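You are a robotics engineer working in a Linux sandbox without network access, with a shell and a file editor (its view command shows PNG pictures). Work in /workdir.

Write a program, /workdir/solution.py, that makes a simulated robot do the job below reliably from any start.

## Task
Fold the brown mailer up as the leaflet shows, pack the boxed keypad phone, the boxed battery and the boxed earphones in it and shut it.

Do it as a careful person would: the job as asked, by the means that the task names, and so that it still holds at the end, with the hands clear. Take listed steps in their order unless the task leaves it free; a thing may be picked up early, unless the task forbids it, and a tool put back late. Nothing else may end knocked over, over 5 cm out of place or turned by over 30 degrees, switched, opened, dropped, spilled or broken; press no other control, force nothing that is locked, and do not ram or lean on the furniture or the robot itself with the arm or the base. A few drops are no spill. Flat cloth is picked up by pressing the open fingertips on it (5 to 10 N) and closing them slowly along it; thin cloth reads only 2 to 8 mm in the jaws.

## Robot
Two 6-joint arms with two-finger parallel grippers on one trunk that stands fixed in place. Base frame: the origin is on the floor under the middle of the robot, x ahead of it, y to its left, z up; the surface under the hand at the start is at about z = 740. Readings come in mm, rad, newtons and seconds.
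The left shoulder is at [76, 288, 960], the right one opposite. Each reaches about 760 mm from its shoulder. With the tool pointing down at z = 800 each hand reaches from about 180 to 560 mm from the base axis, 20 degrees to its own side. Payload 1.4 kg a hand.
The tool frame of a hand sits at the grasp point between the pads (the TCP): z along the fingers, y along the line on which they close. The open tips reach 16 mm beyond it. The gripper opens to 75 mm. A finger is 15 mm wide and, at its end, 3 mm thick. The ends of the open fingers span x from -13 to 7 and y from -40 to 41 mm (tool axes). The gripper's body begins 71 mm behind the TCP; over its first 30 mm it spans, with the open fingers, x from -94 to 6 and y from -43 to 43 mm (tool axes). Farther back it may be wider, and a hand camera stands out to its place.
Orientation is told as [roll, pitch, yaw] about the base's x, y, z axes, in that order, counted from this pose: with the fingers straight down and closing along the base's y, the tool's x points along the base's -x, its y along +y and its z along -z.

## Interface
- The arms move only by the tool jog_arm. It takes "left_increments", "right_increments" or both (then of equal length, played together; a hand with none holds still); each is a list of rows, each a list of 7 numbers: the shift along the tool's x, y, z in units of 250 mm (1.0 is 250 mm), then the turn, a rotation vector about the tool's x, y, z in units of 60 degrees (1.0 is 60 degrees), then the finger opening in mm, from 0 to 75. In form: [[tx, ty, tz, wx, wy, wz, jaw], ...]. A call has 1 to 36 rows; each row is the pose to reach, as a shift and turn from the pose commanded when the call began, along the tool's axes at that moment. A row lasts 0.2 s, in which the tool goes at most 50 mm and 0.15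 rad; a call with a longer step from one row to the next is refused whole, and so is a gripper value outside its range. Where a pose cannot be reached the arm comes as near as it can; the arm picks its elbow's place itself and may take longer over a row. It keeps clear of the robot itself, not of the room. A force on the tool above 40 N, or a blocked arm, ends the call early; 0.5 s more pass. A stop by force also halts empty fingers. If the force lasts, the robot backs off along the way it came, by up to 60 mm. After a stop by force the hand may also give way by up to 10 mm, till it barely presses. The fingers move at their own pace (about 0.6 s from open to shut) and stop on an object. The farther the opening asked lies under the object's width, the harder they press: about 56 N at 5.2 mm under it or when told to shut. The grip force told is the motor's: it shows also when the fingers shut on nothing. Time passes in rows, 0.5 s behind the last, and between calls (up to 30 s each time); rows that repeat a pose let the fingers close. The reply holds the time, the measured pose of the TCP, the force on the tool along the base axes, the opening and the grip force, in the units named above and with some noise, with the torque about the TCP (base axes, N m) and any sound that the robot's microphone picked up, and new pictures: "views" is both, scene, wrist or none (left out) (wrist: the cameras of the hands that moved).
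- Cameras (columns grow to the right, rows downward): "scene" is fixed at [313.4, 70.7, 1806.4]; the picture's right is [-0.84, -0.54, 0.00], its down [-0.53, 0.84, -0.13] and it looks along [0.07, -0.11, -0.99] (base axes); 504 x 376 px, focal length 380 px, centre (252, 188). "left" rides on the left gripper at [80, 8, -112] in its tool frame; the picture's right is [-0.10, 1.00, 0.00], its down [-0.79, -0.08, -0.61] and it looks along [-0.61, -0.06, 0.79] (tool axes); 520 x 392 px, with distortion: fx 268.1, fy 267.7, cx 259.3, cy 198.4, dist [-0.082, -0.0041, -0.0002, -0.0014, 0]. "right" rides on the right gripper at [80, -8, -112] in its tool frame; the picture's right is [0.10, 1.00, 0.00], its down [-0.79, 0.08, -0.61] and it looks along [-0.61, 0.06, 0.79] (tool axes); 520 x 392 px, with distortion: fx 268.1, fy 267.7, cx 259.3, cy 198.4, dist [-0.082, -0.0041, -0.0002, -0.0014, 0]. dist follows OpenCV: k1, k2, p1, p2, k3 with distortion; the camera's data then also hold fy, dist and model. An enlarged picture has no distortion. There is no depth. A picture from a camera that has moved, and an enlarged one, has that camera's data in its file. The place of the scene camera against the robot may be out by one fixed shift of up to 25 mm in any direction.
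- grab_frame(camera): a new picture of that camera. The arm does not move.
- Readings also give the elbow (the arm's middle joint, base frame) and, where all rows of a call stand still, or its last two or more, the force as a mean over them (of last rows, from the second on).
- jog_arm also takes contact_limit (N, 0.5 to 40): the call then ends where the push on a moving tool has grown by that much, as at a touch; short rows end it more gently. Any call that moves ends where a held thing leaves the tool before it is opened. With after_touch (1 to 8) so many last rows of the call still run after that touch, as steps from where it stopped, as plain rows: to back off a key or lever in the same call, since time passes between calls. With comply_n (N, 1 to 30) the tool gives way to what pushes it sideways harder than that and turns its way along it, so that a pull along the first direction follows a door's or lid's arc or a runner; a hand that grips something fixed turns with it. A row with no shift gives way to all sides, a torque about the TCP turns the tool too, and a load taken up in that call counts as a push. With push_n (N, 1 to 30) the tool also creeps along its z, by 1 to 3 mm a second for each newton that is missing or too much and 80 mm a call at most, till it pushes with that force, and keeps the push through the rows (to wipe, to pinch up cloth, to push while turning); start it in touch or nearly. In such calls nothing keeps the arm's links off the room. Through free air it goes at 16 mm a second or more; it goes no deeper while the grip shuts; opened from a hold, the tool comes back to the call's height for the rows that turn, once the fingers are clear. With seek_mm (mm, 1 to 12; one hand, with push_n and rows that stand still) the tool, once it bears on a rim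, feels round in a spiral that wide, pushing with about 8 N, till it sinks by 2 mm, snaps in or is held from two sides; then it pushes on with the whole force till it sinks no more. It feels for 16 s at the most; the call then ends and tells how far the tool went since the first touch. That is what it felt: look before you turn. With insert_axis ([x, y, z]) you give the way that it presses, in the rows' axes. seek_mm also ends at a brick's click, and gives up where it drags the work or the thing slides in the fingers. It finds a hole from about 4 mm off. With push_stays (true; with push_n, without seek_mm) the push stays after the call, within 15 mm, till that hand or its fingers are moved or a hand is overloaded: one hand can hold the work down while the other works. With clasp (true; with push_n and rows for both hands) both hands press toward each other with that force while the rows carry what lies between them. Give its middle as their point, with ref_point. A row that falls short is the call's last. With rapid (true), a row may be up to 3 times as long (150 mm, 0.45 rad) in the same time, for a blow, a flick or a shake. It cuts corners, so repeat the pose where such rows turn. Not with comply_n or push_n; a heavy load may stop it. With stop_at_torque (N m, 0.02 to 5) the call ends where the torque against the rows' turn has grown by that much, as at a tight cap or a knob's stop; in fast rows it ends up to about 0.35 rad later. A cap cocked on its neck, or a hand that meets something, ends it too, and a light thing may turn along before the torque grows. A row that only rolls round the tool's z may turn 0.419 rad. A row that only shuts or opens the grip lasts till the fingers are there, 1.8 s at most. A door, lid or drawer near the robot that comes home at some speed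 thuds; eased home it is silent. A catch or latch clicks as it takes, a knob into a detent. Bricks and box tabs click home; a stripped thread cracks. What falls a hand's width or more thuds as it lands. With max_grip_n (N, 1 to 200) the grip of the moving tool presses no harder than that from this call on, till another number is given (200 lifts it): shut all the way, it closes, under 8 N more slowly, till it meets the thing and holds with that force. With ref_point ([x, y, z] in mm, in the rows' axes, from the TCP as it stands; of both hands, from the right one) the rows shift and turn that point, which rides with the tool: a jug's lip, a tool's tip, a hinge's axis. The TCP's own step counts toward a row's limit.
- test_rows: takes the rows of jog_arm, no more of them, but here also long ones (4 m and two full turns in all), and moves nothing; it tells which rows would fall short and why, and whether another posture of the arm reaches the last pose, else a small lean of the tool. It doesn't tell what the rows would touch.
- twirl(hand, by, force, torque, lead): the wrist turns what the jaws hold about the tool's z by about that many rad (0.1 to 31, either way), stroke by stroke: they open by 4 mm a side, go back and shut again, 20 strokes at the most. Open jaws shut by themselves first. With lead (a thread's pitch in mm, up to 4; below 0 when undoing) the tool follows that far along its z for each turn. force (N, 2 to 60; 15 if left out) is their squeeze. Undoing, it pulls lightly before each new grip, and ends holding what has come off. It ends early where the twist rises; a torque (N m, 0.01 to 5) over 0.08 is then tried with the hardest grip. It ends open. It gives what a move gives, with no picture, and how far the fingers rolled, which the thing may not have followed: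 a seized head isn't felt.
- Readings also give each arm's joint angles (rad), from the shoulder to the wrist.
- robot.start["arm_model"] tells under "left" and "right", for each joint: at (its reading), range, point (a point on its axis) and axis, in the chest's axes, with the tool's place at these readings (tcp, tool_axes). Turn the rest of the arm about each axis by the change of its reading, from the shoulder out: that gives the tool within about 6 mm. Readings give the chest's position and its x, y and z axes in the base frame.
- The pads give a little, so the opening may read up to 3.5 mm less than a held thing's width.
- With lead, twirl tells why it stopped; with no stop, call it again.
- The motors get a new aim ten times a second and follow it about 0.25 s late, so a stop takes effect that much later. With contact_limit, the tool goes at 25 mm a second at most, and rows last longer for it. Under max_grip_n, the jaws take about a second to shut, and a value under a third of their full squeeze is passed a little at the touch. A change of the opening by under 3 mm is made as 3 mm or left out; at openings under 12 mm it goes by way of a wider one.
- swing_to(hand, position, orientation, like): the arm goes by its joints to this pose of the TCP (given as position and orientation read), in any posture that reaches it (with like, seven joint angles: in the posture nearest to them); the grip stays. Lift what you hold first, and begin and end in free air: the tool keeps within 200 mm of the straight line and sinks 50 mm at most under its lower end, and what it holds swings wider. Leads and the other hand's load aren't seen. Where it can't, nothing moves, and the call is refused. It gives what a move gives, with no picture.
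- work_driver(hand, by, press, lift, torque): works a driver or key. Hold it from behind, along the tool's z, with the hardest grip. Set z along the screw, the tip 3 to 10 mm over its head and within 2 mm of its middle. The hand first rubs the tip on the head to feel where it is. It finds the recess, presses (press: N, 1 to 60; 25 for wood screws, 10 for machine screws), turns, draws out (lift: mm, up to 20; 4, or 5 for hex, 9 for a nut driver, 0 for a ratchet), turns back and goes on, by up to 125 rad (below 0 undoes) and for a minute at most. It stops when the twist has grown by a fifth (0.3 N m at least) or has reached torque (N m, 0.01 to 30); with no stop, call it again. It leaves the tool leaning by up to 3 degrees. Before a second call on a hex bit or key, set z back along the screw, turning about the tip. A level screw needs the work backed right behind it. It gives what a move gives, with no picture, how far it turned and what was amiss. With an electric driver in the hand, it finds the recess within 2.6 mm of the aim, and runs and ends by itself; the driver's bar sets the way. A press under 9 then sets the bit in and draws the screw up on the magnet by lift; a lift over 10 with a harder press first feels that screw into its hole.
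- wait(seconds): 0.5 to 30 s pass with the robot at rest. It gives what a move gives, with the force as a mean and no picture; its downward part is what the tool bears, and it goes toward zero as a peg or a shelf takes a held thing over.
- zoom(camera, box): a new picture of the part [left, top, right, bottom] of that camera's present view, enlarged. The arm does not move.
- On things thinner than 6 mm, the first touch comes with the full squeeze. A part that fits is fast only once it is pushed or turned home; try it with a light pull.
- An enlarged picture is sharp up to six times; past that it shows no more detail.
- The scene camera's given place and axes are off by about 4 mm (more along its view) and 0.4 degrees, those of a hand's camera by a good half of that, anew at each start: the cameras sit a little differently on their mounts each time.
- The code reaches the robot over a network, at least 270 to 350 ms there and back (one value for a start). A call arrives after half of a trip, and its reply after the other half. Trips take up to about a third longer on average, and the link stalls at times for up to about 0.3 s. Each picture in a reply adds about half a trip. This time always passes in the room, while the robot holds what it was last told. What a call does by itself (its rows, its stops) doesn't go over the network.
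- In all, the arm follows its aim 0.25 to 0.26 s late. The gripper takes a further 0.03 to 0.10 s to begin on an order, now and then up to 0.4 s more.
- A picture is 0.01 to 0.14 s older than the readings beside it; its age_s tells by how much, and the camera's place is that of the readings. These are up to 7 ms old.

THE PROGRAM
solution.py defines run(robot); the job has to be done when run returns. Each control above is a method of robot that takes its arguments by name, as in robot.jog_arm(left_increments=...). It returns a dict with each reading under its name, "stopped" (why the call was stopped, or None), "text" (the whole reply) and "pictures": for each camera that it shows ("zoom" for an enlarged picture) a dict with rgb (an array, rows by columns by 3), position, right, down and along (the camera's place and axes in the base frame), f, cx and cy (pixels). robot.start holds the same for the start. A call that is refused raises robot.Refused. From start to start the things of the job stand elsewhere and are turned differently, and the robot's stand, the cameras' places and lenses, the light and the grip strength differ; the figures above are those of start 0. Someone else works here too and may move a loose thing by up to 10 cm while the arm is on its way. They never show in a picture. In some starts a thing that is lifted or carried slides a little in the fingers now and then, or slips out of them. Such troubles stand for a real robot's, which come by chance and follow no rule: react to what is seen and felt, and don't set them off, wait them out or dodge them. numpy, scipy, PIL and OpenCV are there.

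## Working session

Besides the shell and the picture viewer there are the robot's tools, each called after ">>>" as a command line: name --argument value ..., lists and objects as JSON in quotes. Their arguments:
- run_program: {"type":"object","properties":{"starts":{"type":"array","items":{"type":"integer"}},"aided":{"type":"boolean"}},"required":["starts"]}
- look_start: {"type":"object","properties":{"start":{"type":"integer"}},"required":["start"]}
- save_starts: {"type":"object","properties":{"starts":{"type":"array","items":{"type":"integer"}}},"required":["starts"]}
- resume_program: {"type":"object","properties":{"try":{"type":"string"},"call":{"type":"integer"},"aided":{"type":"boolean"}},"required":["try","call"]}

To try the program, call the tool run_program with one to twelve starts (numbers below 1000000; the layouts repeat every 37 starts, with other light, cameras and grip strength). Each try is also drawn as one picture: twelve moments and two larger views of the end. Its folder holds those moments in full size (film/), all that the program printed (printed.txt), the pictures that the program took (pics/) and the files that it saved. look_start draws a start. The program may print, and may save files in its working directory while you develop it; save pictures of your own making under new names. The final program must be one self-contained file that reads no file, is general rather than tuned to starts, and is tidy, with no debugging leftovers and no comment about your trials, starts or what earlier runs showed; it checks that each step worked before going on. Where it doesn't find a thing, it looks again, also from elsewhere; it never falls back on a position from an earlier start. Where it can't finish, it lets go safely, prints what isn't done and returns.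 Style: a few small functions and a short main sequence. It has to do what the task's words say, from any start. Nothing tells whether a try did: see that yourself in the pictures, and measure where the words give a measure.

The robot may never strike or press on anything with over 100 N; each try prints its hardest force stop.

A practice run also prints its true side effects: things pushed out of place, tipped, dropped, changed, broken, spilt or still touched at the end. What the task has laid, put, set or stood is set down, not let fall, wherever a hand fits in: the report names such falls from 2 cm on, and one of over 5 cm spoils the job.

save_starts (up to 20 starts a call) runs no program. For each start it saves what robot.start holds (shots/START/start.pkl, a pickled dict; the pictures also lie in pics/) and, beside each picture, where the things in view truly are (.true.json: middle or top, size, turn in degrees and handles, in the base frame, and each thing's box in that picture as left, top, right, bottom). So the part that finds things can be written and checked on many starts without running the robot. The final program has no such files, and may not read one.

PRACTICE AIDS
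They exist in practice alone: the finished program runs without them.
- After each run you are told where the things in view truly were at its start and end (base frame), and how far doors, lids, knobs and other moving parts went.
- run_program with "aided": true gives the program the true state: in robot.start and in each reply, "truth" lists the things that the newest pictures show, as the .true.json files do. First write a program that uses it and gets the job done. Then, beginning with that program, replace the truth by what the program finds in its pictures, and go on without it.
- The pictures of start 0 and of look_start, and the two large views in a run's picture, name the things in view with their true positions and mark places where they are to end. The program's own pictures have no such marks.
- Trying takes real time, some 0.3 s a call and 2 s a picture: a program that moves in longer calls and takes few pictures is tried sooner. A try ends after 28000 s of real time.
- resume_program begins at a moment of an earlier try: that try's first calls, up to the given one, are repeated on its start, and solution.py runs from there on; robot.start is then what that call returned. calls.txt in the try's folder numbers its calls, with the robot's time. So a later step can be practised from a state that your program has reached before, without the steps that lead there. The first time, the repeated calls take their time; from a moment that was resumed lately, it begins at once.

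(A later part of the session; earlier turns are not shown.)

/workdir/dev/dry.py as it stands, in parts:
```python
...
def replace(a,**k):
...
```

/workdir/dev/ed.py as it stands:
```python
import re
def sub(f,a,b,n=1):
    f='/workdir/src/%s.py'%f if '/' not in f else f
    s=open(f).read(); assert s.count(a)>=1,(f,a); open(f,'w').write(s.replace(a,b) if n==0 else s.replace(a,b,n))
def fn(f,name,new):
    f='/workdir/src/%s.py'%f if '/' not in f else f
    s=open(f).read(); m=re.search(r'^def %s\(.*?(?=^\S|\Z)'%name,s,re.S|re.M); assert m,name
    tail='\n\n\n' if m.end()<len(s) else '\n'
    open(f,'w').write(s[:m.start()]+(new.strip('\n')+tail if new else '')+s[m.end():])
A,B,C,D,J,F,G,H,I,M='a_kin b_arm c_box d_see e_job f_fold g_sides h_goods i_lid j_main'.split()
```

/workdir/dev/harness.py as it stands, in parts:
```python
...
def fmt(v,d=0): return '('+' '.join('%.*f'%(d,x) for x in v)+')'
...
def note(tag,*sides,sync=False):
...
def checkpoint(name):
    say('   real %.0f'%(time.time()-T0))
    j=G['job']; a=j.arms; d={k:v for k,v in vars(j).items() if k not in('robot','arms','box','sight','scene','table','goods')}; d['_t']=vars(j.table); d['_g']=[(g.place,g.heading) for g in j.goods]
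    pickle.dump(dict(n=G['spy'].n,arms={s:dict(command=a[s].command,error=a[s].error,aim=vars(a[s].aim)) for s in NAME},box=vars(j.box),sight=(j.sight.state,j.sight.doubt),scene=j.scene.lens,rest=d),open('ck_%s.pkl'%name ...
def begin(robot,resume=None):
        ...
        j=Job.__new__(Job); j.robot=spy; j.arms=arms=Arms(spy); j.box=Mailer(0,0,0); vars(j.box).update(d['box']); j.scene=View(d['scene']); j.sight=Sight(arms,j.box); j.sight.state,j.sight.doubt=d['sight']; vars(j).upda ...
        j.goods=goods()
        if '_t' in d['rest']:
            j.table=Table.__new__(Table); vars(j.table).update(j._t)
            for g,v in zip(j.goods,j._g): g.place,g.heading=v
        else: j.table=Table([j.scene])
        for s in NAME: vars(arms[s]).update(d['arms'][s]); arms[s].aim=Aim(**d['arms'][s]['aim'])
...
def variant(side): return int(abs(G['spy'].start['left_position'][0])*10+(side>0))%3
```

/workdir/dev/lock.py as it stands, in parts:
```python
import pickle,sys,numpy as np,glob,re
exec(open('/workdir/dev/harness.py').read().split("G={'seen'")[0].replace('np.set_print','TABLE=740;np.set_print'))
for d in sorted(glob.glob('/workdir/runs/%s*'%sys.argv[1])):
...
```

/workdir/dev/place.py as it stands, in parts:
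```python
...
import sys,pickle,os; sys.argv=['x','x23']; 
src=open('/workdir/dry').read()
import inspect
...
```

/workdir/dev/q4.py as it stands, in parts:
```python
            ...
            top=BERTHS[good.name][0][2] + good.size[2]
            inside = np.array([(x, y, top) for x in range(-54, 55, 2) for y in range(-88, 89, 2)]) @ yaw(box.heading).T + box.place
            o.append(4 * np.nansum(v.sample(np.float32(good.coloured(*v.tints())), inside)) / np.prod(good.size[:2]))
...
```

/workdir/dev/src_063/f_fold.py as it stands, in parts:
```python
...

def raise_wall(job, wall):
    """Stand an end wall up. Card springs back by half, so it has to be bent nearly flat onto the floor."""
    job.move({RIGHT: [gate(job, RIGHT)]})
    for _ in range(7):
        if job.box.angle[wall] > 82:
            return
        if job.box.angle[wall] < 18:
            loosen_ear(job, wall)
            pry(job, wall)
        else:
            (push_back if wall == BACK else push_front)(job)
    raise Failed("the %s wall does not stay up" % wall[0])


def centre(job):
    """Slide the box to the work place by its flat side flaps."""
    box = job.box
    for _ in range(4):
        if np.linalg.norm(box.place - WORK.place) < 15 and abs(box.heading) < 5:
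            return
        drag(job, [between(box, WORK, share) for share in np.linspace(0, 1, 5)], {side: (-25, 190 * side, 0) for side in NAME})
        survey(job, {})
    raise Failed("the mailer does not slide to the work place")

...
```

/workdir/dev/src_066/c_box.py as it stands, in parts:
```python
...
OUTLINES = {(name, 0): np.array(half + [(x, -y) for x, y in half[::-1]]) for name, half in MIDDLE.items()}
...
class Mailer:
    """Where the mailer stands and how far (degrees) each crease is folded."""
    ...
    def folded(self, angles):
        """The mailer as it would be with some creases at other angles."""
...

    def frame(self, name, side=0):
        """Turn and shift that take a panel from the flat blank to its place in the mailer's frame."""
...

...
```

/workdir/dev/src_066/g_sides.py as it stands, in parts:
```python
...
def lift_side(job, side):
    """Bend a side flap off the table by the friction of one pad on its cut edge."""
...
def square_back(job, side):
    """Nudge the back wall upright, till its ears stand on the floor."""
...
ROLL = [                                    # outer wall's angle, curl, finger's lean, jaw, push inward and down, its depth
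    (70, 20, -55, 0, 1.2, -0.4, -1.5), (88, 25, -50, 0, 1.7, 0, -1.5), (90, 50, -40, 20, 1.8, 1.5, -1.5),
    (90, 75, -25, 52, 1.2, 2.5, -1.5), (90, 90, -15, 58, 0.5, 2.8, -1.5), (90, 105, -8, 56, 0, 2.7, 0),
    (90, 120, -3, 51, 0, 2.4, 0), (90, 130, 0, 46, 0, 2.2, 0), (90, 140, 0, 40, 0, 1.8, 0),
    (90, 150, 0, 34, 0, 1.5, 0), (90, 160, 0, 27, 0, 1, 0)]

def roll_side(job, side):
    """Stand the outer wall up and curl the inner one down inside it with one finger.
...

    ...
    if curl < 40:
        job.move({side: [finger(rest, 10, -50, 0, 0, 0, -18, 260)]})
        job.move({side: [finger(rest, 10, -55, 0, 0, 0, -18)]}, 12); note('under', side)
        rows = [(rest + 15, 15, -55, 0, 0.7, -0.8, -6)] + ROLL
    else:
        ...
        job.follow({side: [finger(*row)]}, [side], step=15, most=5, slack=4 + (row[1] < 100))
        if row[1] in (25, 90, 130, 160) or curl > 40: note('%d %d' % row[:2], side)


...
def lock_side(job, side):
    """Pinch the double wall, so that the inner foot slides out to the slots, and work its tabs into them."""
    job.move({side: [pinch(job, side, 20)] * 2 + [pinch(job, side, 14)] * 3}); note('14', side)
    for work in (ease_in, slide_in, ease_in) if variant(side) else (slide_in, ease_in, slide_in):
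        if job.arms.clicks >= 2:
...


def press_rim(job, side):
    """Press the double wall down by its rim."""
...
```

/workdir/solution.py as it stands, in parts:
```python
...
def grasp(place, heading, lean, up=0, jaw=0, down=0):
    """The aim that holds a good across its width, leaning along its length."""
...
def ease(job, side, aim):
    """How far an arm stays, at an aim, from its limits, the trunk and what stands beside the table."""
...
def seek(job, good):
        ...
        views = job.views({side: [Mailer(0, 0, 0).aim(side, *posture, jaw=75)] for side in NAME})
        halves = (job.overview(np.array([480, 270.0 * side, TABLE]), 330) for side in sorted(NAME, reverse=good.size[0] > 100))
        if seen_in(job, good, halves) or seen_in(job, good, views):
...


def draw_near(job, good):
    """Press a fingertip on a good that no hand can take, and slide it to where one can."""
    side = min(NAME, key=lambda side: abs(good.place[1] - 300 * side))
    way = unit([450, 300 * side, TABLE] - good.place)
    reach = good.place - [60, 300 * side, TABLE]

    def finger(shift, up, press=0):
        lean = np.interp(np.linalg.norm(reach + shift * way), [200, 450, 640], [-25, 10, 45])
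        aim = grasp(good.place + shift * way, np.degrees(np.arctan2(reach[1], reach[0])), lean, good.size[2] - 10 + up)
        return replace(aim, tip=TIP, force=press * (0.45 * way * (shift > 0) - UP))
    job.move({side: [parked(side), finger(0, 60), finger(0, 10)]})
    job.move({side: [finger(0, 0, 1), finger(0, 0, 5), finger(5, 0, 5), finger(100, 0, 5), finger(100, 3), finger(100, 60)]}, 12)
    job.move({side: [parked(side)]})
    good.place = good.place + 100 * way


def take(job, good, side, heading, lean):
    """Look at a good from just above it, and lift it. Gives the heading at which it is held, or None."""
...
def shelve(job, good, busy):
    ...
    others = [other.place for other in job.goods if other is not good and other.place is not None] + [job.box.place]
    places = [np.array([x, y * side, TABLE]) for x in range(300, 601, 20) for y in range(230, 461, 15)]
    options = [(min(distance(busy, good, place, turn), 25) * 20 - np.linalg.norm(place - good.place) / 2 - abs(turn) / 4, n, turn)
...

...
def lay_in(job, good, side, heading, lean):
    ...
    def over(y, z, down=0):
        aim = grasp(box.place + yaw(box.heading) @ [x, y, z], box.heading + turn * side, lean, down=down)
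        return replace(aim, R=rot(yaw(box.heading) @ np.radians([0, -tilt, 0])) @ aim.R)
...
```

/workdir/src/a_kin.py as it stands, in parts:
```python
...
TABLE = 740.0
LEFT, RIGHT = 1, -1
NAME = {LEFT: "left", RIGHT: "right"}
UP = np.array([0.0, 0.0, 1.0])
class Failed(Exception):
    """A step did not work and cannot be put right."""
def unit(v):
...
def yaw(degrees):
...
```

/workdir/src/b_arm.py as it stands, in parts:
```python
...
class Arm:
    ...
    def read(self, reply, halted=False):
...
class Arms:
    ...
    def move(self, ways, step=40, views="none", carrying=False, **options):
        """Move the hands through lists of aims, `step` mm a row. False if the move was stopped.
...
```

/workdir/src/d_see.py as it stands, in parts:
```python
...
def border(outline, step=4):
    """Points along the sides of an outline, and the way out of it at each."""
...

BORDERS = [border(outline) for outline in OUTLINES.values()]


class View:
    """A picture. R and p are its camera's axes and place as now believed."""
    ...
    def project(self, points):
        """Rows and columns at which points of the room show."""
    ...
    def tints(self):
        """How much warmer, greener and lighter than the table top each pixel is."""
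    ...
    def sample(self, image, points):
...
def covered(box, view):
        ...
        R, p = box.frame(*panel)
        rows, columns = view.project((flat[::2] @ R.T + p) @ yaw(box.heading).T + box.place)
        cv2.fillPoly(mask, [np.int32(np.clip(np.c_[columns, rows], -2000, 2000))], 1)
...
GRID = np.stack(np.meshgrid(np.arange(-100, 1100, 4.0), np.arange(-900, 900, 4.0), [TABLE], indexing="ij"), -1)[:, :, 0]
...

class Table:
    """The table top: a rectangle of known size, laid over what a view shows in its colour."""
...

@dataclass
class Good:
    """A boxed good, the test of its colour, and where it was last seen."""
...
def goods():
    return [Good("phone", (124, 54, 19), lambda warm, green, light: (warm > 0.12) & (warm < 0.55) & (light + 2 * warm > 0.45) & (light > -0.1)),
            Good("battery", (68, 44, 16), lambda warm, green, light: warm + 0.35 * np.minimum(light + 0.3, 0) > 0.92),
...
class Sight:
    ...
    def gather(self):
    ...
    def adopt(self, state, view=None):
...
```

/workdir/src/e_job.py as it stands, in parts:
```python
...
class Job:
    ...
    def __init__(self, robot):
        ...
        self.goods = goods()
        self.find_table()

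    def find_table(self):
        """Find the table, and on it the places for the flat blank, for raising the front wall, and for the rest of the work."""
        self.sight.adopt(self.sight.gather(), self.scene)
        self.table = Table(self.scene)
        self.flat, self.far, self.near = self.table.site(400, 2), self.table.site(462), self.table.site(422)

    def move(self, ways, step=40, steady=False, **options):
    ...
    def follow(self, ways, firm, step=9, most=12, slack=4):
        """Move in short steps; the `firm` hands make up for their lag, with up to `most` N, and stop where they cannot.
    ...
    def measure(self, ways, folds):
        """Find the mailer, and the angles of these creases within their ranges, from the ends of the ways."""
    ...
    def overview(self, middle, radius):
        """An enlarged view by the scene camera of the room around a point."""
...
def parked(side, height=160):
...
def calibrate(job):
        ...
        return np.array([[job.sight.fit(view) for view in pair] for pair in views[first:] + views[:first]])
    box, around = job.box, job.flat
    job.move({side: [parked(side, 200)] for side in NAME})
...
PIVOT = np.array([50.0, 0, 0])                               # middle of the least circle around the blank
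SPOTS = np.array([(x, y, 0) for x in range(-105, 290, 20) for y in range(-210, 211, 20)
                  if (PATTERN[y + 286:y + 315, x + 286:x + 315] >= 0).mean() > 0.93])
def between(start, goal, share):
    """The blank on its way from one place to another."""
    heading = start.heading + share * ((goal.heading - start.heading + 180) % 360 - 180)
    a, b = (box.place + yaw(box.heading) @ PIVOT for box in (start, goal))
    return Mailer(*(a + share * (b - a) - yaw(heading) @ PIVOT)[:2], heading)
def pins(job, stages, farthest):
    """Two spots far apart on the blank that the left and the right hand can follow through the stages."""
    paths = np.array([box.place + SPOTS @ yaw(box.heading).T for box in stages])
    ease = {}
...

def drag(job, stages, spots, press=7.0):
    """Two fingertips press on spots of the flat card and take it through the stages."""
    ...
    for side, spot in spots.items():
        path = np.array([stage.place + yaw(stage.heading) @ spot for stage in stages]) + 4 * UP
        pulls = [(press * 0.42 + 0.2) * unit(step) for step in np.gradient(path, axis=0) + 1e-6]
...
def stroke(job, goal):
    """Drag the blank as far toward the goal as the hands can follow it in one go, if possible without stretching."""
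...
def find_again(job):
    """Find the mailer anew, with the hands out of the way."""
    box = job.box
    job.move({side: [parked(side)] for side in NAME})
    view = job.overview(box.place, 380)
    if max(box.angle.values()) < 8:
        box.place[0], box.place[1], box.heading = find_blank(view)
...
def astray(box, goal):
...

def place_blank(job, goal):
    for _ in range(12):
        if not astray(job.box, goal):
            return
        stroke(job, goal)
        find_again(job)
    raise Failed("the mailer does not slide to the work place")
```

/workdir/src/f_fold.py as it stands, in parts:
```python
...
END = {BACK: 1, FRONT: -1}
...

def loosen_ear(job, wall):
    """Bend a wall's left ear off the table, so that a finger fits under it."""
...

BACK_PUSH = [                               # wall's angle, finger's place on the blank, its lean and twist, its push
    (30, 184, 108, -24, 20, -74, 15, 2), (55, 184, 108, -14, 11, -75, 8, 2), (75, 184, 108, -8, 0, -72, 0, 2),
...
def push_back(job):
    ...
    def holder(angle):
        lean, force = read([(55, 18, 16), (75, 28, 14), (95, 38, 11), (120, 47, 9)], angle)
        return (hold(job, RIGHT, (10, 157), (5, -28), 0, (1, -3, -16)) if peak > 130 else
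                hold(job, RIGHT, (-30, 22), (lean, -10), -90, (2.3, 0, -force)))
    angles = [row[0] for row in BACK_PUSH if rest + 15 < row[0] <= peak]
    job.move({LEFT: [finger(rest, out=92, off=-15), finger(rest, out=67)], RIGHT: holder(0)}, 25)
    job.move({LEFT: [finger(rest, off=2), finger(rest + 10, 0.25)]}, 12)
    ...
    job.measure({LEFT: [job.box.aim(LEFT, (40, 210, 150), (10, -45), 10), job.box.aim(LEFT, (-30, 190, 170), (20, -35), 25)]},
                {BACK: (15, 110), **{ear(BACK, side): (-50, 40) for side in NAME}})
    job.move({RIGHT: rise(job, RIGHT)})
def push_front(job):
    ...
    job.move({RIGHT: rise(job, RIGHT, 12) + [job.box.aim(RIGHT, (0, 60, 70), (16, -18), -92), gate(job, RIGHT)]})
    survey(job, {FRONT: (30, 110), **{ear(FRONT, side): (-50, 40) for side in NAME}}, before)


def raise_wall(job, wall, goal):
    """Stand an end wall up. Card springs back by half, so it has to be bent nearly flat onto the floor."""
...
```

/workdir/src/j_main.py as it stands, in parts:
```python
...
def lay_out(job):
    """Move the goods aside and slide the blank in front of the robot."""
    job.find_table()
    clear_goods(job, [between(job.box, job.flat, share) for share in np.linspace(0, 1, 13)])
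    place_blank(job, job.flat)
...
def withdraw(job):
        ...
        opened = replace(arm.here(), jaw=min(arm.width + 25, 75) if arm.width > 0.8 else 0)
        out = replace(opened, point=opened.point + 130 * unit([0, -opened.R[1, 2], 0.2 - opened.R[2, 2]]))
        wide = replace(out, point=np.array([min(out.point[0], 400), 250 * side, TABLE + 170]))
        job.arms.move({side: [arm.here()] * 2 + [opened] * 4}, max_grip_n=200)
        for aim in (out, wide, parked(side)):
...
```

```bash
cd /workdir/dev; cat > /tmp/e.py <<'E'
from ed import *
import re
# ---- table and leaflet
s=open('/workdir/src/d_see.py').read()
a=s.index('class Table:'); b=s.index('@dataclass\nclass Good')
s=s[:a]+'''CELLS = GRID[::2, ::2]


def match(image, headings, stamp, allowed=True):
    """Heading and place at which a stamp, a function of x and y, fits an image of the CELLS best."""
    around = np.stack(np.meshgrid(*[np.arange(-78, 79) * 8.0] * 2, [0], indexing="ij"), -1)[:, :, 0]
    best = (-np.inf,)
    for heading in headings:
        kernel = np.float32(stamp(*np.moveaxis(around @ yaw(heading), -1, 0)[:2]))
        score = np.where(allowed, cv2.filter2D(np.float32(image), -1, kernel, borderType=cv2.BORDER_CONSTANT), -np.inf)
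        best = max(best, (score.max(), heading, score.argmax()))
    return best[1], CELLS.reshape(-1, 3)[best[2]]


def papery(warm, green, light):
    return (warm > 0.12) & (warm < 0.55) & (light + 2 * warm > 0.45) & (light > -0.1)


class Table:
    """The table top and the foot of the leaflet on its far half: rectangles of known size, laid over a view."""
    HALF = np.array([375, 500])

    def __init__(self, view):
        def foot(x, y):
            return np.where((abs(x - 20) < 20) & (abs(y) < 210), 1, -1 * ((abs(x + 5) < 25) & (abs(y) < 240)))
        warm, green, light = (view.sample(tint, CELLS) for tint in view.tints())
        self.heading, self.middle = match((warm < 0.15) - 0.1 * (warm >= 0.15), range(-90, 90),
                                          lambda x, y: (abs(x) < self.HALF[0]) & (abs(y) < self.HALF[1]))
        far_half = (abs((CELLS - self.middle) @ yaw(self.heading) - [130, 0, 0]) < [130, 290, 1]).all(-1)
        self.leaflet = match(1.0 * papery(warm, green, light) - (warm < 0.12) * (light > -0.7),
                             self.heading + np.arange(-30, 31, 2), foot, far_half)

    def margins(self, points):
        """How far points lie from the long edges and from the ends."""
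        return self.HALF - abs((points - self.middle) @ yaw(self.heading))[..., :2]

    def from_leaflet(self, points):
        heading, place = self.leaflet
        return (abs((points - place) @ yaw(heading) - [96, 0, 0])[..., :2] - [96, 210]).max(-1)

    def inside(self, points):
        """How far points lie from the nearest edge and from the leaflet; below zero beyond them."""
        return np.minimum(self.margins(points).min(-1), self.from_leaflet(points))

    def site(self, x, heading=0):
        """A place for the mailer x mm ahead of the robot, moved off the nearer end and onto the table as far as need be."""
        place, inward = np.array([x, np.clip(0.4 * self.middle[1], -10, 20), TABLE]), yaw(self.heading)[:, 0]
        lack, way = max(75 + 20 * abs(inward[1]) - self.margins(place)[0], 0), inward * [1, 2.5, 0]
        return Mailer(*(place + lack * way / (way @ inward))[:2], heading)


'''+s[b:]
s=s.replace('lambda warm, green, light: (warm > 0.12) & (warm < 0.55) & (light + 2 * warm > 0.45) & (light > -0.1)),','papery),')
s=s.replace('''BORDERS = [border(outline) for outline in OUTLINES.values()]
''','''BORDERS = [border(outline) for outline in OUTLINES.values()]
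OUTLINE = np.concatenate([points for points, _ in BORDERS])
''')
open('/workdir/src/d_see.py','w').write(s)
sub(C,'''    def frame(self, name, side=0):''','''    def room(self, points):
        """Where points of the mailer's frame are in the room."""
        return self.place + points @ yaw(self.heading).T

    def frame(self, name, side=0):''')
sub(J,'''        self.find_table()

    def find_table(self):
        """Find the table, and on it the places for the flat blank, for raising the front wall, and for the rest of the work."""
        self.sight.adopt(self.sight.gather(), self.scene)
        self.table = Table(self.scene)
        self.flat, self.far, self.near = self.table.site(400, 2), self.table.site(462), self.table.site(422)
''','''        self.find_table(self.scene)

    def find_table(self, view):
        """Find the table, and on it the places for the flat blank, for raising the front wall, and for the rest of the work."""
        self.sight.adopt(self.sight.gather(), view)
        table = self.table = Table(view)
        sites = [table.site(x, 2) for x in range(400, 319, -5)]
        self.flat = next((site for site in sites if table.from_leaflet(site.room(OUTLINE)).min() > 0), sites[-1])
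        self.far, self.near = table.site(462), table.site(422)
''')
sub(J,'box, around = job.box, job.flat','box, around = job.box, job.table.site(400, 2)')
sub(J,'(box.place + yaw(box.heading) @ PIVOT for box in (start, goal))','start.room(PIVOT), goal.room(PIVOT)')
sub(J,'[box.place + SPOTS @ yaw(box.heading).T for box in stages]','[box.room(SPOTS) for box in stages]')
sub(J,'[stage.place + yaw(stage.heading) @ spot for stage in stages]','[stage.room(np.array(spot)) for stage in stages]')
sub(J,'def drag(job, stages, spots, press=7.0)','def drag(job, stages, spots, press=8.5)')
fn(J,'astray','''def astray(box, goal, slack=1.0):
    return np.linalg.norm(goal.place - box.place) > 15 * slack or abs((goal.heading - box.heading + 180) % 360 - 180) > 5 * slack


def nudge(job, goal):
    """Slide the mailer, which lies nearly right, by its side flaps or as near to them as the table reaches."""
    def spot(side):
        spots = [np.array([-25, y * side, 0]) for y in range(190, 29, -20)]
        return max(spots, key=lambda spot: min(job.table.inside(job.box.room(spot)), job.table.inside(goal.room(spot)), 15))
    over = 1 + min(0.2, 8 / np.linalg.norm(goal.place - job.box.place))
    drag(job, [between(job.box, goal, share) for share in np.linspace(0, over, 5)], {side: spot(side) for side in NAME})
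''')
fn(J,'place_blank','''def place_blank(job, goal):
    for _ in range(10):
        if not astray(job.box, goal, 2):
            return
        stroke(job, goal)
        find_again(job)
    raise Failed("the mailer does not slide to the work place")
''')
sub(M,'    job.find_table()\n','    job.move({side: [parked(side)] for side in NAME})\n    job.find_table(View(job.robot.grab_frame(camera="scene")["pictures"]["scene"]))\n')
sub(M,'''        out = replace(opened, point=opened.point + 130 * unit([0, -opened.R[1, 2], 0.2 - opened.R[2, 2]]))
        wide = replace(out, point=np.array([min(out.point[0], 400), 250 * side, TABLE + 170]))
''','''        y, limit = opened.point[1] * side, job.near.place[1] * side + 215
        out = replace(opened, point=opened.point + 130 * unit([0, -opened.R[1, 2], 0.2 - opened.R[2, 2]]))
        out.point[1] = side * min(out.point[1] * side, max(y, limit))
        wide = replace(out, point=np.array([min(out.point[0], 400), limit * side, TABLE + 170]))
''')
# ---- walls
fn(F,'hold','''def hold(job, side, spot, lean, twist, force, jaw=0):
    """Aims that set the fingertips down on the card and press."""
    return [job.box.aim(side, (*spot, z), lean, twist, jaw, np.multiply(force, share)) for z, share in ((30, 0), (14, 0), (5, 0.1), (5, 1))]
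''')
fn(F,'loosen_ear','''def loosen_ear(job, wall, side):
    """Bend a wall's ear off the table, so that a finger fits under it."""
    end, flap = END[wall], ear(wall, side)
    for _ in range(4):
        if job.box.angle[flap] > 6 or job.table.inside(job.box.room(np.array([97 * end, 150 * side, 0]))) < -25:
            return
        job.move({-side: hold(job, -side, (15 * end + 15, 48), (14, -22), -90, (0, -3, -17))}, 25)
        scrape(job, side, flap[0], 83 * end, 149.5, 48)
        job.measure({side: [job.box.aim(side, (70 * end - 10, 190, 70), (5, -35), 10, 75)]}, {flap: (0, 45)})
        job.move({-side: rise(job, -side)})
    raise Failed("an ear does not come off the table")
''')
fn(F,'pry','''def pry(job, wall, side):
    """Wedge the lower one of the open fingers under an ear and raise the wall on it."""
    box, end, table = job.box, END[wall], PRIES[wall]
    peak, rest = table[-1][0], table[-1][0] / 2
    outer, inner = (112, 84) if wall == BACK else (107, 97)
    low = 0 if box.angle[ear(wall, side)] > 6 else -8

    def finger(angle, push=0, lift=0, x=outer, out=0, up=0):
        y, z, lean, twist, roll = read(table, angle)
        return box.folded({wall: angle}).aim(side, (x * end, y + out, z + up), *slant(lean, twist), 75,
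                                             (0, -push, lift), (3, 37.5, 16), wall[0], -roll)
    holder = (hold(job, -side, (10, 15), (15, -25), -90, (2, -3, -18)) if wall == BACK else
              hold(job, -side, (5, 28), (14, -27), -95, (-1.5, -4, -17)))
    job.move({side: [box.aim(side, (inner * end, 175, 30), *slant(50, 20), 75, tip=(3, 37.5, 16)),
                     finger(0, x=inner, out=70, up=17), finger(0, x=inner, out=60, up=3 + 1.5 * low)], -side: holder}, 25)
    job.move({side: [finger(0, 0, -0.5, inner + 3, 45, low), finger(0, 1, 0, 104, 20, 1), finger(0, 2, -0.5, out=3), finger(0, 4)]}, 6)
    job.move({side: [finger(3, 4, 5)]}, 3); note('3', side)
    job.follow({side: [finger(row[0], 3 if row[0] < 30 or wall == BACK else 1, 5) for row in table[2:]]}, [side], most=9); note('pried', side)
    job.move({side: [finger(0.77 * peak, lift=1.5), finger(rest, up=-3), finger(rest, x=inner + 10, out=80)]}, 12)
    lookout = box.aim(side, (40, 185, 135), (15, -35), 5) if wall == BACK else before(job, side)
    job.measure({side: [box.aim(side, (65 * end, 200, 65), (10, -48), 10, 75), lookout]}, {wall: (0, 70), ear(wall, side): (0, 90)})
    job.move({-side: rise(job, -side)})
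''')
sub(F,'hold(job, RIGHT, (10, 157), (5, -28), 0, (1, -3, -16)) if peak > 130','hold(job, RIGHT, (0, 190), (0, -36), -90, (1, -3, -17), 66) if peak > 130')
sub(F,'finger(rest, out=92, off=-15), finger(rest, out=67)','finger(rest, out=80, off=-15), finger(rest, out=62)')
sub(F,'{BACK: (15, 110), **{ear(BACK, side): (-50, 40) for side in NAME}})','{BACK: (15, 110), **ear_ranges(job, BACK)})')
sub(F,'{FRONT: (30, 110), **{ear(FRONT, side): (-50, 40) for side in NAME}}, before)','{FRONT: (30, 110), **ear_ranges(job, FRONT)}, before)')
sub(F,'''BACK_PUSH = [ ''','''def ear_ranges(job, wall):
    return {ear(wall, side): (-50, 100 if job.box.angle[ear(wall, side)] > 35 else 40) for side in NAME}


BACK_PUSH = [ ''')
fn(F,'raise_wall','''def raise_wall(job, wall):
    """Stand an end wall up. Card springs back by half, so it has to be bent nearly flat onto the floor."""
    box, goal, lookout = (job.box, job.flat, aside) if wall == BACK else (job.box, job.far, before)
    survey(job, {wall: (0, 105)}, lookout)
    for _ in range(2):
        if box.angle[wall] < 80 and astray(box, goal):
            nudge(job, goal)
            survey(job, {wall: (0, 105)}, lookout)
    if box.angle[wall] < 18:
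        side = LEFT if box.angle[ear(wall, LEFT)] < 40 else RIGHT
        job.move({-side: [gate(job, -side)]})
        loosen_ear(job, wall, side)
        pry(job, wall, side)
        if side == RIGHT or box.angle[wall] < 18:
            return job.move({-side: [gate(job, -side)]})
    job.move({RIGHT: [gate(job, RIGHT)]})
    for _ in range(3):
        if box.angle[wall] < (85 if wall == BACK else 82):
            if astray(box, goal, 3):
                return job.move({RIGHT: [gate(job, RIGHT)]})
            (push_back if wall == BACK else push_front)(job)
    return box.angle[wall] > 76
''')
# ---- side walls
sub(G,'''    (90, 75, -25, 52, 1.2, 2.5, -1.5), (90, 90, -15, 58, 0.5, 2.8, -1.5), (90, 105, -8, 56, 0, 2.7, 0),
    (90, 120, -3, 51, 0, 2.4, 0), (90, 130, 0, 46, 0, 2.2, 0), (90, 140, 0, 40, 0, 1.8, 0),
    (90, 150, 0, 34, 0, 1.5, 0), (90, 160, 0, 27, 0, 1, 0)]''','''    (90, 75, -25, 60, 1.2, 2.5, -1.5), (90, 90, -15, 60, 0.8, 2.8, -1.5), (90, 95, -13, 55, 0.8, 2.8, -1.5),
    (90, 105, -8, 51.5, 0.5, 2.7, 0), (90, 120, -3, 47, 0.5, 2.4, 0), (90, 130, 0, 42, 0.5, 2.2, 0),
    (90, 140, 0, 37, 0.3, 1.8, 0), (90, 150, 0, 32, 0, 1.5, 0), (90, 160, 0, 27, 0, 1, 0)]''')
sub(G,'''        job.move({side: [finger(rest, 10, -50, 0, 0, 0, -18, 260)]})
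        job.move({side: [finger(rest, 10, -55, 0, 0, 0, -18)]}, 12); note('under', side)
        rows = [(rest + 15, 15, -55, 0, 0.7, -0.8, -6)] + ROLL''','''        job.move({side: shifted(job, side, finger(rest, 10, -45, 0, 0, 0, -18, 250), (0, 0, 45), (0, 0, 0))})
        job.move({side: [finger(rest, 10, -51, 0, 0, 0, -18)]}, 12); note('under', side)
        rows = [(rest + 15, 15, -53, 0, 0.7, -0.8, -6)] + ROLL''')
sub(G,'if row[1] in (25, 90, 130, 160) or curl > 40','if row[1] in (25, 75, 90, 105, 130, 160) or curl > 40')
sub(G,'(ease_in, slide_in, ease_in) if variant(side) else (slide_in, ease_in, slide_in)','(ease_in, slide_in, ease_in)')
# ---- goods
sub(H,'job.overview(np.array([480, 270.0 * side, TABLE]), 330)','job.overview(job.table.middle + yaw(job.table.heading) @ [-110, 260 * side, 0], 330)')
fn(H,'draw_near','''def draw_near(job, good):
    """Press a fingertip on a good that no hand can take, and slide it to where one can."""
    side = min(NAME, key=lambda side: abs(good.place[1] - 300 * side))
    way = unit(job.near.place + [20, 310 * side, 0] - good.place)

    def finger(posture, shift, up, press=0):
        aim = Mailer(0, 0, 0).aim(side, (0, 0, 0), posture[:2], posture[2])
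        return replace(aim, point=good.place + shift * way + (good.size[2] + 1 + up) * UP, force=press * (0.45 * way * (shift > 0) - UP))

    def merit(posture):
        return min(35, *(ease(job, side, finger(posture, *at)) for at in product((0, 90), (0, 60)))) - np.abs(posture) @ [0.1, 0.1, 0.02]
    best = max(product((-25, -10, 10, 25, 35, 45), (-25, -10, 10, 25), (0, -45, -90, 45, 85)), key=merit)
    job.move({side: [parked(side), finger(best, 0, 60), finger(best, 0, 10)]})
    job.move({side: [finger(best, *at) for at in ((0, 0, 1), (0, 0, 11), (5, 0, 11), (90, 0, 11), (90, 3), (90, 60))]}, 12)
    job.move({side: [parked(side)]})
    good.place = good.place + 90 * way
''')
sub(H,'for x in range(300, 601, 20) for y in range(230, 461, 15)]','for x in range(240, 641, 20) for y in range(215, 621, 15)]')
sub(H,"aim = grasp(box.place + yaw(box.heading) @ [x, y, z],","aim = grasp(box.room(np.array([x, y, z])),")
sub(H,"inside = np.array([(x, y, top) for x in range(-54, 55, 2) for y in range(-88, 89, 2)]) @ yaw(box.heading).T + box.place","inside = box.room(np.array([(x, y, top) for x in range(-54, 55, 2) for y in range(-88, 89, 2)]))")
sub(D,"view.project((flat[::2] @ R.T + p) @ yaw(box.heading).T + box.place)","view.project(box.room(flat[::2] @ R.T + p))")
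sub('/workdir/dev/harness.py','Table([j.scene])','Table(j.scene)')
sub('/workdir/dev/harness.py',"d['_t']=vars(j.table);","d.update({k:vars(d[k]) for k in('flat','far','near')}); d['_t']=vars(j.table);")
sub('/workdir/dev/harness.py',"        j.goods=goods()\n","        j.goods=goods()\n        for k in('flat','far','near'):\n            m=Mailer(0,0,0); vars(m).update(d['rest'][k]); setattr(j,k,m)\n")
sub('/workdir/dry',"""    job.table=Table([View(pickle.load(open(f'/workdir/shots/{k}/start.pkl','rb'))['pictures']['scene'])]); job.goods=goods()""","""    job.find_table(View(pickle.load(open(f'/workdir/shots/{k}/start.pkl','rb'))['pictures']['scene'])); job.goods=goods()""")
E
PYTHONPATH=. python /tmp/e.py; cd ..; cat > dev/x23.py <<'E'
def main(job):
    b=job.box; fake_goods(job,int(o.get('k',0))); print(*[(fmt(g.place[:2]),g.heading) for g in (job.flat,job.far,job.near)])
    def at(g): b.place=g.place+np.r_[OFF[:2],0]; b.heading=g.heading+OFF[2]
    P=int(o.get('p',1))
    at(job.flat); job.move({s:[aside(job,s)] for s in NAME}); nudge(job,Mailer(*b.place[:2]+5,b.heading)); at(job.flat); job.move({s:[aside(job,s)] for s in NAME}); job.move({-P:[gate(job,-P)]})
    job.move({-P: hold(job, -P, (30, 48), (14, -22), -90, (0, -3, -17))}, 25); scrape(job,P,'back ear',83,149.5,48)
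    b.angle[ear(BACK,P)]=12; pry(job,BACK,P)
    if P<0: job.move({LEFT:[gate(job,LEFT)]}); job.move({s:[aside(job,s)] for s in NAME})
    job.move({RIGHT:[gate(job,RIGHT)]}); b.angle[BACK]=26; push_back(job); b.angle[BACK]=55; push_back(job); b.angle[BACK]=85
    job.move({s:[before(job,s)] for s in NAME}); nudge(job,job.far)
    at(job.far); job.move({s:[before(job,s)] for s in NAME}); job.move({-P:[gate(job,-P)]}); b.angle[ear(FRONT,P)]=12; pry(job,FRONT,P)
    if P<0: job.move({LEFT:[gate(job,LEFT)]}); job.move({s:[aside(job,s)] for s in NAME})
    job.move({RIGHT:[gate(job,RIGHT)]}); b.angle[FRONT]=36; push_front(job); b.angle[FRONT]=90
    if 'short' in o: return
    at(job.near)
    for s in NAME:
        b.angle.update({ear(BACK,s):-14,ear(FRONT,s):-36}); hold_front(job,-s); b.angle[BACK]=80
        for wall, below, postures in EAR_STROKES: bend(job, s, ear(wall, s), (74 * END[wall], 139), postures, 1.5, 25 + 5 * END[wall])
        let_go(job,-s); job.move({s:[aside(job,s)] for s in NAME})
    for s in NAME:
        hold_front(job,-s); b.angle[BACK]=80; square_back(job,s); lift_side(job,s); b.angle.update({('outer',s):24,('rim',s):5}); roll_side(job,s); lock_side(job,s); b.angle.update({('rim',s):80,('inner',s):99}); let_go(job,-s); job.move({s:[aside(job,s)] for s in NAME}); press_rim(job,s); job.move({s:[aside(job,s)] for s in NAME})
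    b.angle[TUCK]=0; job.measure=lambda w,f:job.move(w); fold_tuck(job); b.angle[TUCK]=76
    for s in NAME: fold_wing(job,s); b.angle['wing',s]=86
    job.move({s:[above(job,s)] for s in NAME}); tuck_in(job)
import os
OFF=eval(os.environ.get('OFF','0,0,0'))
E
for k in 4 25; do (WIDE=405 TR=30 ./dry x23 k=$k > /tmp/d$k.txt 2>&1 &) ; done; WIDE=405 TR=30 ./dry x23 k=24 p=-1 short=1 2>&1 | cut -c1-200; sleep 20; grep -v "^lock_side\|^ease_in\|^slide_in" /tmp/d4.txt | cut -c1-200; nproc
```

```text
('(335 20)', 2) ('(462 20)', 0) ('(422 20)', 0)
pry:136 r.fing-beR=-8@1
pry:137 r.tip-beR=-6@0
pry:138 r m0.18[3:far+0] r.tip-beR=-13@2
pry:139 r m0.20[0:far+0] r.tip-beR=-13@1
push_back:171 l wide442@0
push_back:172 l wide414@0 l.body-table=5@0
push_back:174 r m-1.03[0:trunk+3]
push_back:176 l wide437@4 r m-1.03[0:trunk+0]
measure:23 l wide436@0
push_back:171 l wide446@0
push_back:172 l wide415@0
push_back:176 l wide427@7
measure:23 l wide427@0
drag:148 l.body-wL=-36@4 r.body-wR=-30@5 l.fing-wL=-18@4 r.fing-wR=-10@4
pry:136 r.fing-feR=-7@2
pry:137 r m0.20[0:q4+0] r.tip-feR=-6@0
pry:138 r.tip-feR=-13@2
pry:139 r.tip-feR=-10@1
push_front:195 l m0.18[0:q3+0]
push_front:198 gap15[8,15]@7 r.body-fro=2@4 l.tip-fro=-5@7
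push_front:199 gap18[8,15]@0
rows 586 aims 174
('(325 20)', 2) ('(462 20)', 0) ('(422 20)', 0)
pry:136 l.fing-beL=-8@1
pry:137 l.tip-beL=-6@0
pry:138 l m0.10[3:far+0] l.tip-beL=-13@2
pry:139 l m0.11[0:far+0] l.tip-beL=-13@1
measure:23 l wide414@0
push_back:171 l wide442@0
push_back:172 l wide414@0 l.body-table=5@0
push_back:174 r m-1.03[0:trunk+3]
push_back:176 l wide437@4 r m-1.03[0:trunk+0]
measure:23 l wide437@0
push_back:171 l wide447@0
push_back:172 l wide415@0
push_back:176 l wide427@7
measure:23 l wide428@0
drag:148 l.body-wL=-36@4 r.body-wR=-28@5 l.fing-wL=-16@4 r.fing-wR=-11@4
pry:136 l.fing-feL=-7@2
pry:137 l.tip-feL=-6@0
pry:138 l.tip-feL=-13@2
pry:139 l.tip-feL=-10@1
measure:23 l wide411@0
push_front:195 l m0.18[0:q3+0]
push_front:198 gap15[8,15]@7 r.body-fro=2@4 l.tip-fro=-5@7
push_front:199 gap18[8,15]@0
hold_front:69 r.tip-fro=-8@3
hold_front:75 r.tip-fro=-8@0
bend:238 l.tip-beL=-13@0
bend:240 l.tip-beL=-14@0
bend:241 l wide430@4
bend:237 l m0.09[1:q6+0] l wide426@0 l tilt2@0
bend:238 l.tip-beL=-13@0
bend:240 l.tip-beL=-14@0
bend:237 l m0.13[1:q3+0]
bend:238 l m0.14[0:q3+0] l.tip-feL=-10@0
bend:240 l m0.19[0:far+0]
let_go:82 r.tip-fro=-10@0
hold_front:69 l.tip-fro=-10@3
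hold_front:75 l.tip-fro=-10@0
bend:238 r.tip-beR=-13@0
bend:240 r.tip-beR=-14@0
bend:238 r.tip-beR=-13@0
bend:240 r.tip-beR=-14@0
bend:237 r m0.17[1:q3+0]
bend:238 r m0.19[0:q3+0] r.tip-feR=-10@0
let_go:82 l.tip-fro=-10@0
hold_front:69 r.tip-fro=-10@3
hold_front:75 r.tip-fro=-10@0
square_back:30 l.tip-wL=-7@0
square_back:31 l.tip-wL=-7@0
square_back:32 l wide413@1
lift_side:16 l wide407@0
roll_side:55 l wide440@1
roll_side:56 l wide435@0
roll_side:63 l wide415@0 gap26[9,15]@9 l.fing-rL=-38@10
let_go:82 r.tip-fro=-10@0
hold_front:69 l.tip-fro=-10@3
hold_front:75 l.tip-fro=-10@0
square_back:30 r.tip-wR=-7@0
square_back:31 r.tip-wR=-7@0
roll_side:63 gap26[15,9]@9 r.fing-rR=-38@10
let_go:82 l.tip-fro=-10@0
fold_tuck:26 r m0.20[7:q6+0] r.fing-wR=-14@2
bend:237 l.tip-tuc=-6@1
bend:238 l.tip-tuc=-13@0
bend:240 l.tip-tuc=-13@0
fold_tuck:30 r.tip-lid=-10@0 r.fing-wR=-22@0
hold_front:69 r.tip-fro=-5@3
hold_front:75 r.tip-fro=-5@0
bend:237 l wide428@0
bend:238 l.tip-wL=-7@0
let_go:82 r.tip-fro=-7@0
hold_front:69 l.tip-fro=-8@3
hold_front:75 l.tip-fro=-8@0
bend:238 r.tip-wR=-7@0
let_go:82 l.tip-fro=-7@0
tuck_in:63 r.body-bac=1@0 r.body-lid=0@0 r.body-beR=2@0 r.body-oR=3@0 r.body-wR=2@0
tuck_in:64 r dq0.16 r.body-bac=1@0 r.body-lid=1@0 r.body-beR=3@0 r.body-oR=3@0 r.body-wR=3@0
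tuck_in:76 r.body-bac=3@0 r.body-lid=4@0 r.body-beR=5@0 r.body-oR=5@0 r.body-wR=6@0
rows 2044 aims 864
2
```

```bash
cd /workdir/dev; cat > /tmp/e.py <<'E'
from ed import *
fn(F,'raise_wall','''def raise_wall(job, wall):
    """Stand an end wall up. Card springs back by half, so it has to be bent nearly flat onto the floor."""
    box, upright = job.box, 85 if wall == BACK else 82
    for nudges in range(3):
        survey(job, {wall: (0, 105)}, aside if wall == BACK else before)
        goal = job.far if wall == FRONT else job.flat if box.angle[wall] < 18 else job.middle
        if nudges < 2 and box.angle[wall] < 80 and astray(box, goal):
            nudge(job, goal)
        else:
            break
    side = RIGHT if box.angle[wall] < 18 and box.angle[ear(wall, LEFT)] > 40 else LEFT
    job.move({-side: [gate(job, -side)]})
    if box.angle[wall] < 18:
        loosen_ear(job, wall, side)
        pry(job, wall, side)
    else:
        for _ in range(3):
            if box.angle[wall] < upright and not astray(box, goal, 3):
                (push_back if wall == BACK else push_front)(job)
    job.move({-side: [gate(job, -side)]})
    return box.angle[wall] > 76
''')
sub(J,'''        """Find the table, and on it the places for the flat blank, for raising the front wall, and for the rest of the work."""''','''        """Find the table, and on it the places for the flat blank, for pushing up the back and the front wall, and for the rest."""''')
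sub(J,'''        sites = [table.site(x, 2) for x in range(400, 319, -5)]
        self.flat = next((site for site in sites if table.from_leaflet(site.room(OUTLINE)).min() > 0), sites[-1])
        self.far, self.near = table.site(462), table.site(422)
''','''        x = next((x for x in range(400, 320, -5) if table.from_leaflet(table.site(x, 2).room(OUTLINE)).min() > 0), 320)
        self.flat, self.middle, self.far, self.near = table.site(x, 2), table.site(max(x, 368), 2), table.site(462), table.site(422)
''')
sub('/workdir/dev/harness.py',"('flat','far','near')","('flat','middle','far','near')",0)
sub('/workdir/dev/x23.py',"job.move({RIGHT:[gate(job,RIGHT)]}); b.angle[BACK]=26;","at(job.middle); job.move({RIGHT:[gate(job,RIGHT)]}); b.angle[BACK]=26;")
E
PYTHONPATH=. python /tmp/e.py; cd ..; WIDE=500 TR=30 ./dry x23 k=4 short=1 2>&1 | grep push_back; grep -v "^lock_side\|^ease_in\|^slide_in" /tmp/d25.txt | sed 's/[lr] wide[0-9@]*//g' | grep " m\|tilt\|body\|cam\|gap\|(" | cut -c1-200
```

```text
push_back:172 l.body-table=5@0
push_back:174 r m-1.00[0:trunk+3]
push_back:176 r m-1.00[0:trunk+0]
push_back:176 l m0.19[7:q4+0]
('(455 -148)', 2) ('(500 -104)', 0) ('(471 -133)', 0)
main:5 r m0.19[0:q4+0] 
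main:5 r m0.18[0:q4+1] 
scrape:94 l m0.08[1:far+0] l tilt16@1
scrape:95 l m0.07[3:far+0] l tilt16@11
scrape:97 l m0.11[2:far+0] l tilt18@3
scrape:98 l m0.12[0:far+0] l tilt18@1
pry:134 l m0.11[0:far+0] l tilt10@0
push_back:171 l m0.20[1:far+0] 
push_back:172 l m0.07[1:far+0] l tilt2@0 l.body-table=6@0
push_back:174 l m0.17[0:far+0]
push_back:171 r m0.12[3:q6+0] 
push_back:174 r m0.12[0:q6+0]  l m0.08[0:far+4] l tilt14@4
push_back:176 l m0.08[2:far+0] l tilt14@1 r m0.12[0:q6+0] 
push_back:180 r m0.13[0:q6+0] 
main:10 r m0.08[0:q4+0]  r tilt4@0
drag:147 r m0.10[0:q4+0]  r tilt2@0 l.body-wL=-4@0 l.body-lid=-4@0 l.body-tuc=2@0
drag:148  l.body-lid=-44@10 l.arm-tuc=-29@5 r.body-wR=-36@10 l.arm-lid=-2@6 l.body-wL=-40@10 l.fing-lid=-26@10 r.fing-wR=-19@10 l.motor-wL=-8@10 l.arm-wL=-8@10 l.motor-lid=3@10 l.fing-wL=-17@10 r.body
main:11 r m0.10[0:q4+0]  l.body-lid=-6@0 l.body-tuc=-0@0 l.body-wL=-10@0
push_front:198 gap15[8,15]@7 r.body-fro=2@4 l.tip-fro=-5@7
push_front:199 gap18[8,15]@0
measure:23 r m0.10[0:q4+0] 
hold_front:68 r m0.10[0:q4+0] 
bend:237 r m0.07[1:far+0]  r tilt10@1
bend:238 r m0.10[0:far+0]  r tilt6@0 r.tip-beR=-13@0
bend:240 r m0.09[0:far+0]  r.tip-beR=-14@0
bend:237 r m0.07[1:q6+0]  r tilt20@0
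bend:238 r m0.08[0:q6+0]  r tilt14@0 r.tip-beR=-11@0
bend:240 r m0.09[0:far+0]  r tilt6@0 r.tip-beR=-15@0
bend:241 r m0.07[4:q6+0]  r tilt8@4
bend:237 r m0.08[0:q6+0]  r tilt6@0
square_back:30 l m0.15[0:far+0] l.tip-wL=-7@0
roll_side:63 gap26[9,15]@9 l.fing-rL=-38@10
square_back:29 r m0.09[0:q4+0]  r tilt14@0
square_back:30 r m0.15[0:far+0]  r tilt14@0 r.tip-wR=-13@0
square_back:31 r m0.09[0:far+0]  r tilt8@0 r.tip-wR=-10@0
square_back:32 r m0.08[1:far+0]  r tilt10@1 r.tip-wR=-6@0
lift_side:16 r m0.10[0:q4+0]  r tilt8@0
roll_side:63  gap26[15,9]@9 r.fing-rR=-38@10
fold_tuck:25 r m0.08[1:q4+0]  r tilt8@1
fold_tuck:26 r m0.07[0:q4+0]  r tilt6@0 r.fing-wR=-14@2
bend:237 l m0.07[0:far+0] l tilt14@1 l.tip-tuc=-6@1
bend:238 l m0.12[0:far+0] l tilt14@0 l.tip-tuc=-11@0
bend:240 l m0.09[6:far+0] l tilt14@0 l.tip-tuc=-13@0
bend:241 l m0.07[3:far+0] l tilt6@3
fold_tuck:30 r m0.07[6:q4+0]  r tilt8@6 r.tip-lid=-10@0 r.fing-wR=-22@0
<lambda>:22 l m0.13[0:far+0] r m0.09[0:q4+0] 
bend:237 r m0.08[1:far+0]  r tilt14@0
bend:238 r m0.11[0:far+0]  r tilt8@0 r.tip-wR=-10@0
bend:240 r m0.20[0:far+0]  r tilt4@0
tuck_in:62 r m0.07[2:far+0]  r tilt10@1 r.body-lid=1@2 r.body-wR=2@2 r.body-bac=6@2
tuck_in:63 r m0.09[0:far+0] r tilt4@0 r.body-bac=-2@0 r.body-lid=-3@0 r.body-beR=-13@0 r.body-oR=0@0 r.body-wR=-12@0 r.body-rR=6@0 r.body-iR=6@0
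tuck_in:64 r m0.08[0:far+0] r tilt2@1 r.body-bac=-2@0 r.body-lid=-3@0 r.body-beR=-7@0 r.body-oR=0@0 r.body-rR=6@0 r.body-iR=6@0 r.body-wR=-6@0
tuck_in:66 l m0.08[1:far+0] l tilt12@1
tuck_in:67 l m0.07[0:far+0] l tilt8@0 l.tip-tuc=-7@1
tuck_in:71 l m0.07[0:far+0] l tilt6@0
tuck_in:74 l m0.15[0:far+0]
tuck_in:76 l m0.08[1:far+0] l tilt2@1 r m0.07[1:far+0]  r tilt10@2 r.body-bac=-3@0 r.fing-lid=-6@0 r.body-lid=-22@0 r.body-beR=-23@0 r.body-oR=-7@0 r.body-rR=4@0 r.body-iR=5@0 r.body-wR=-11@0
```

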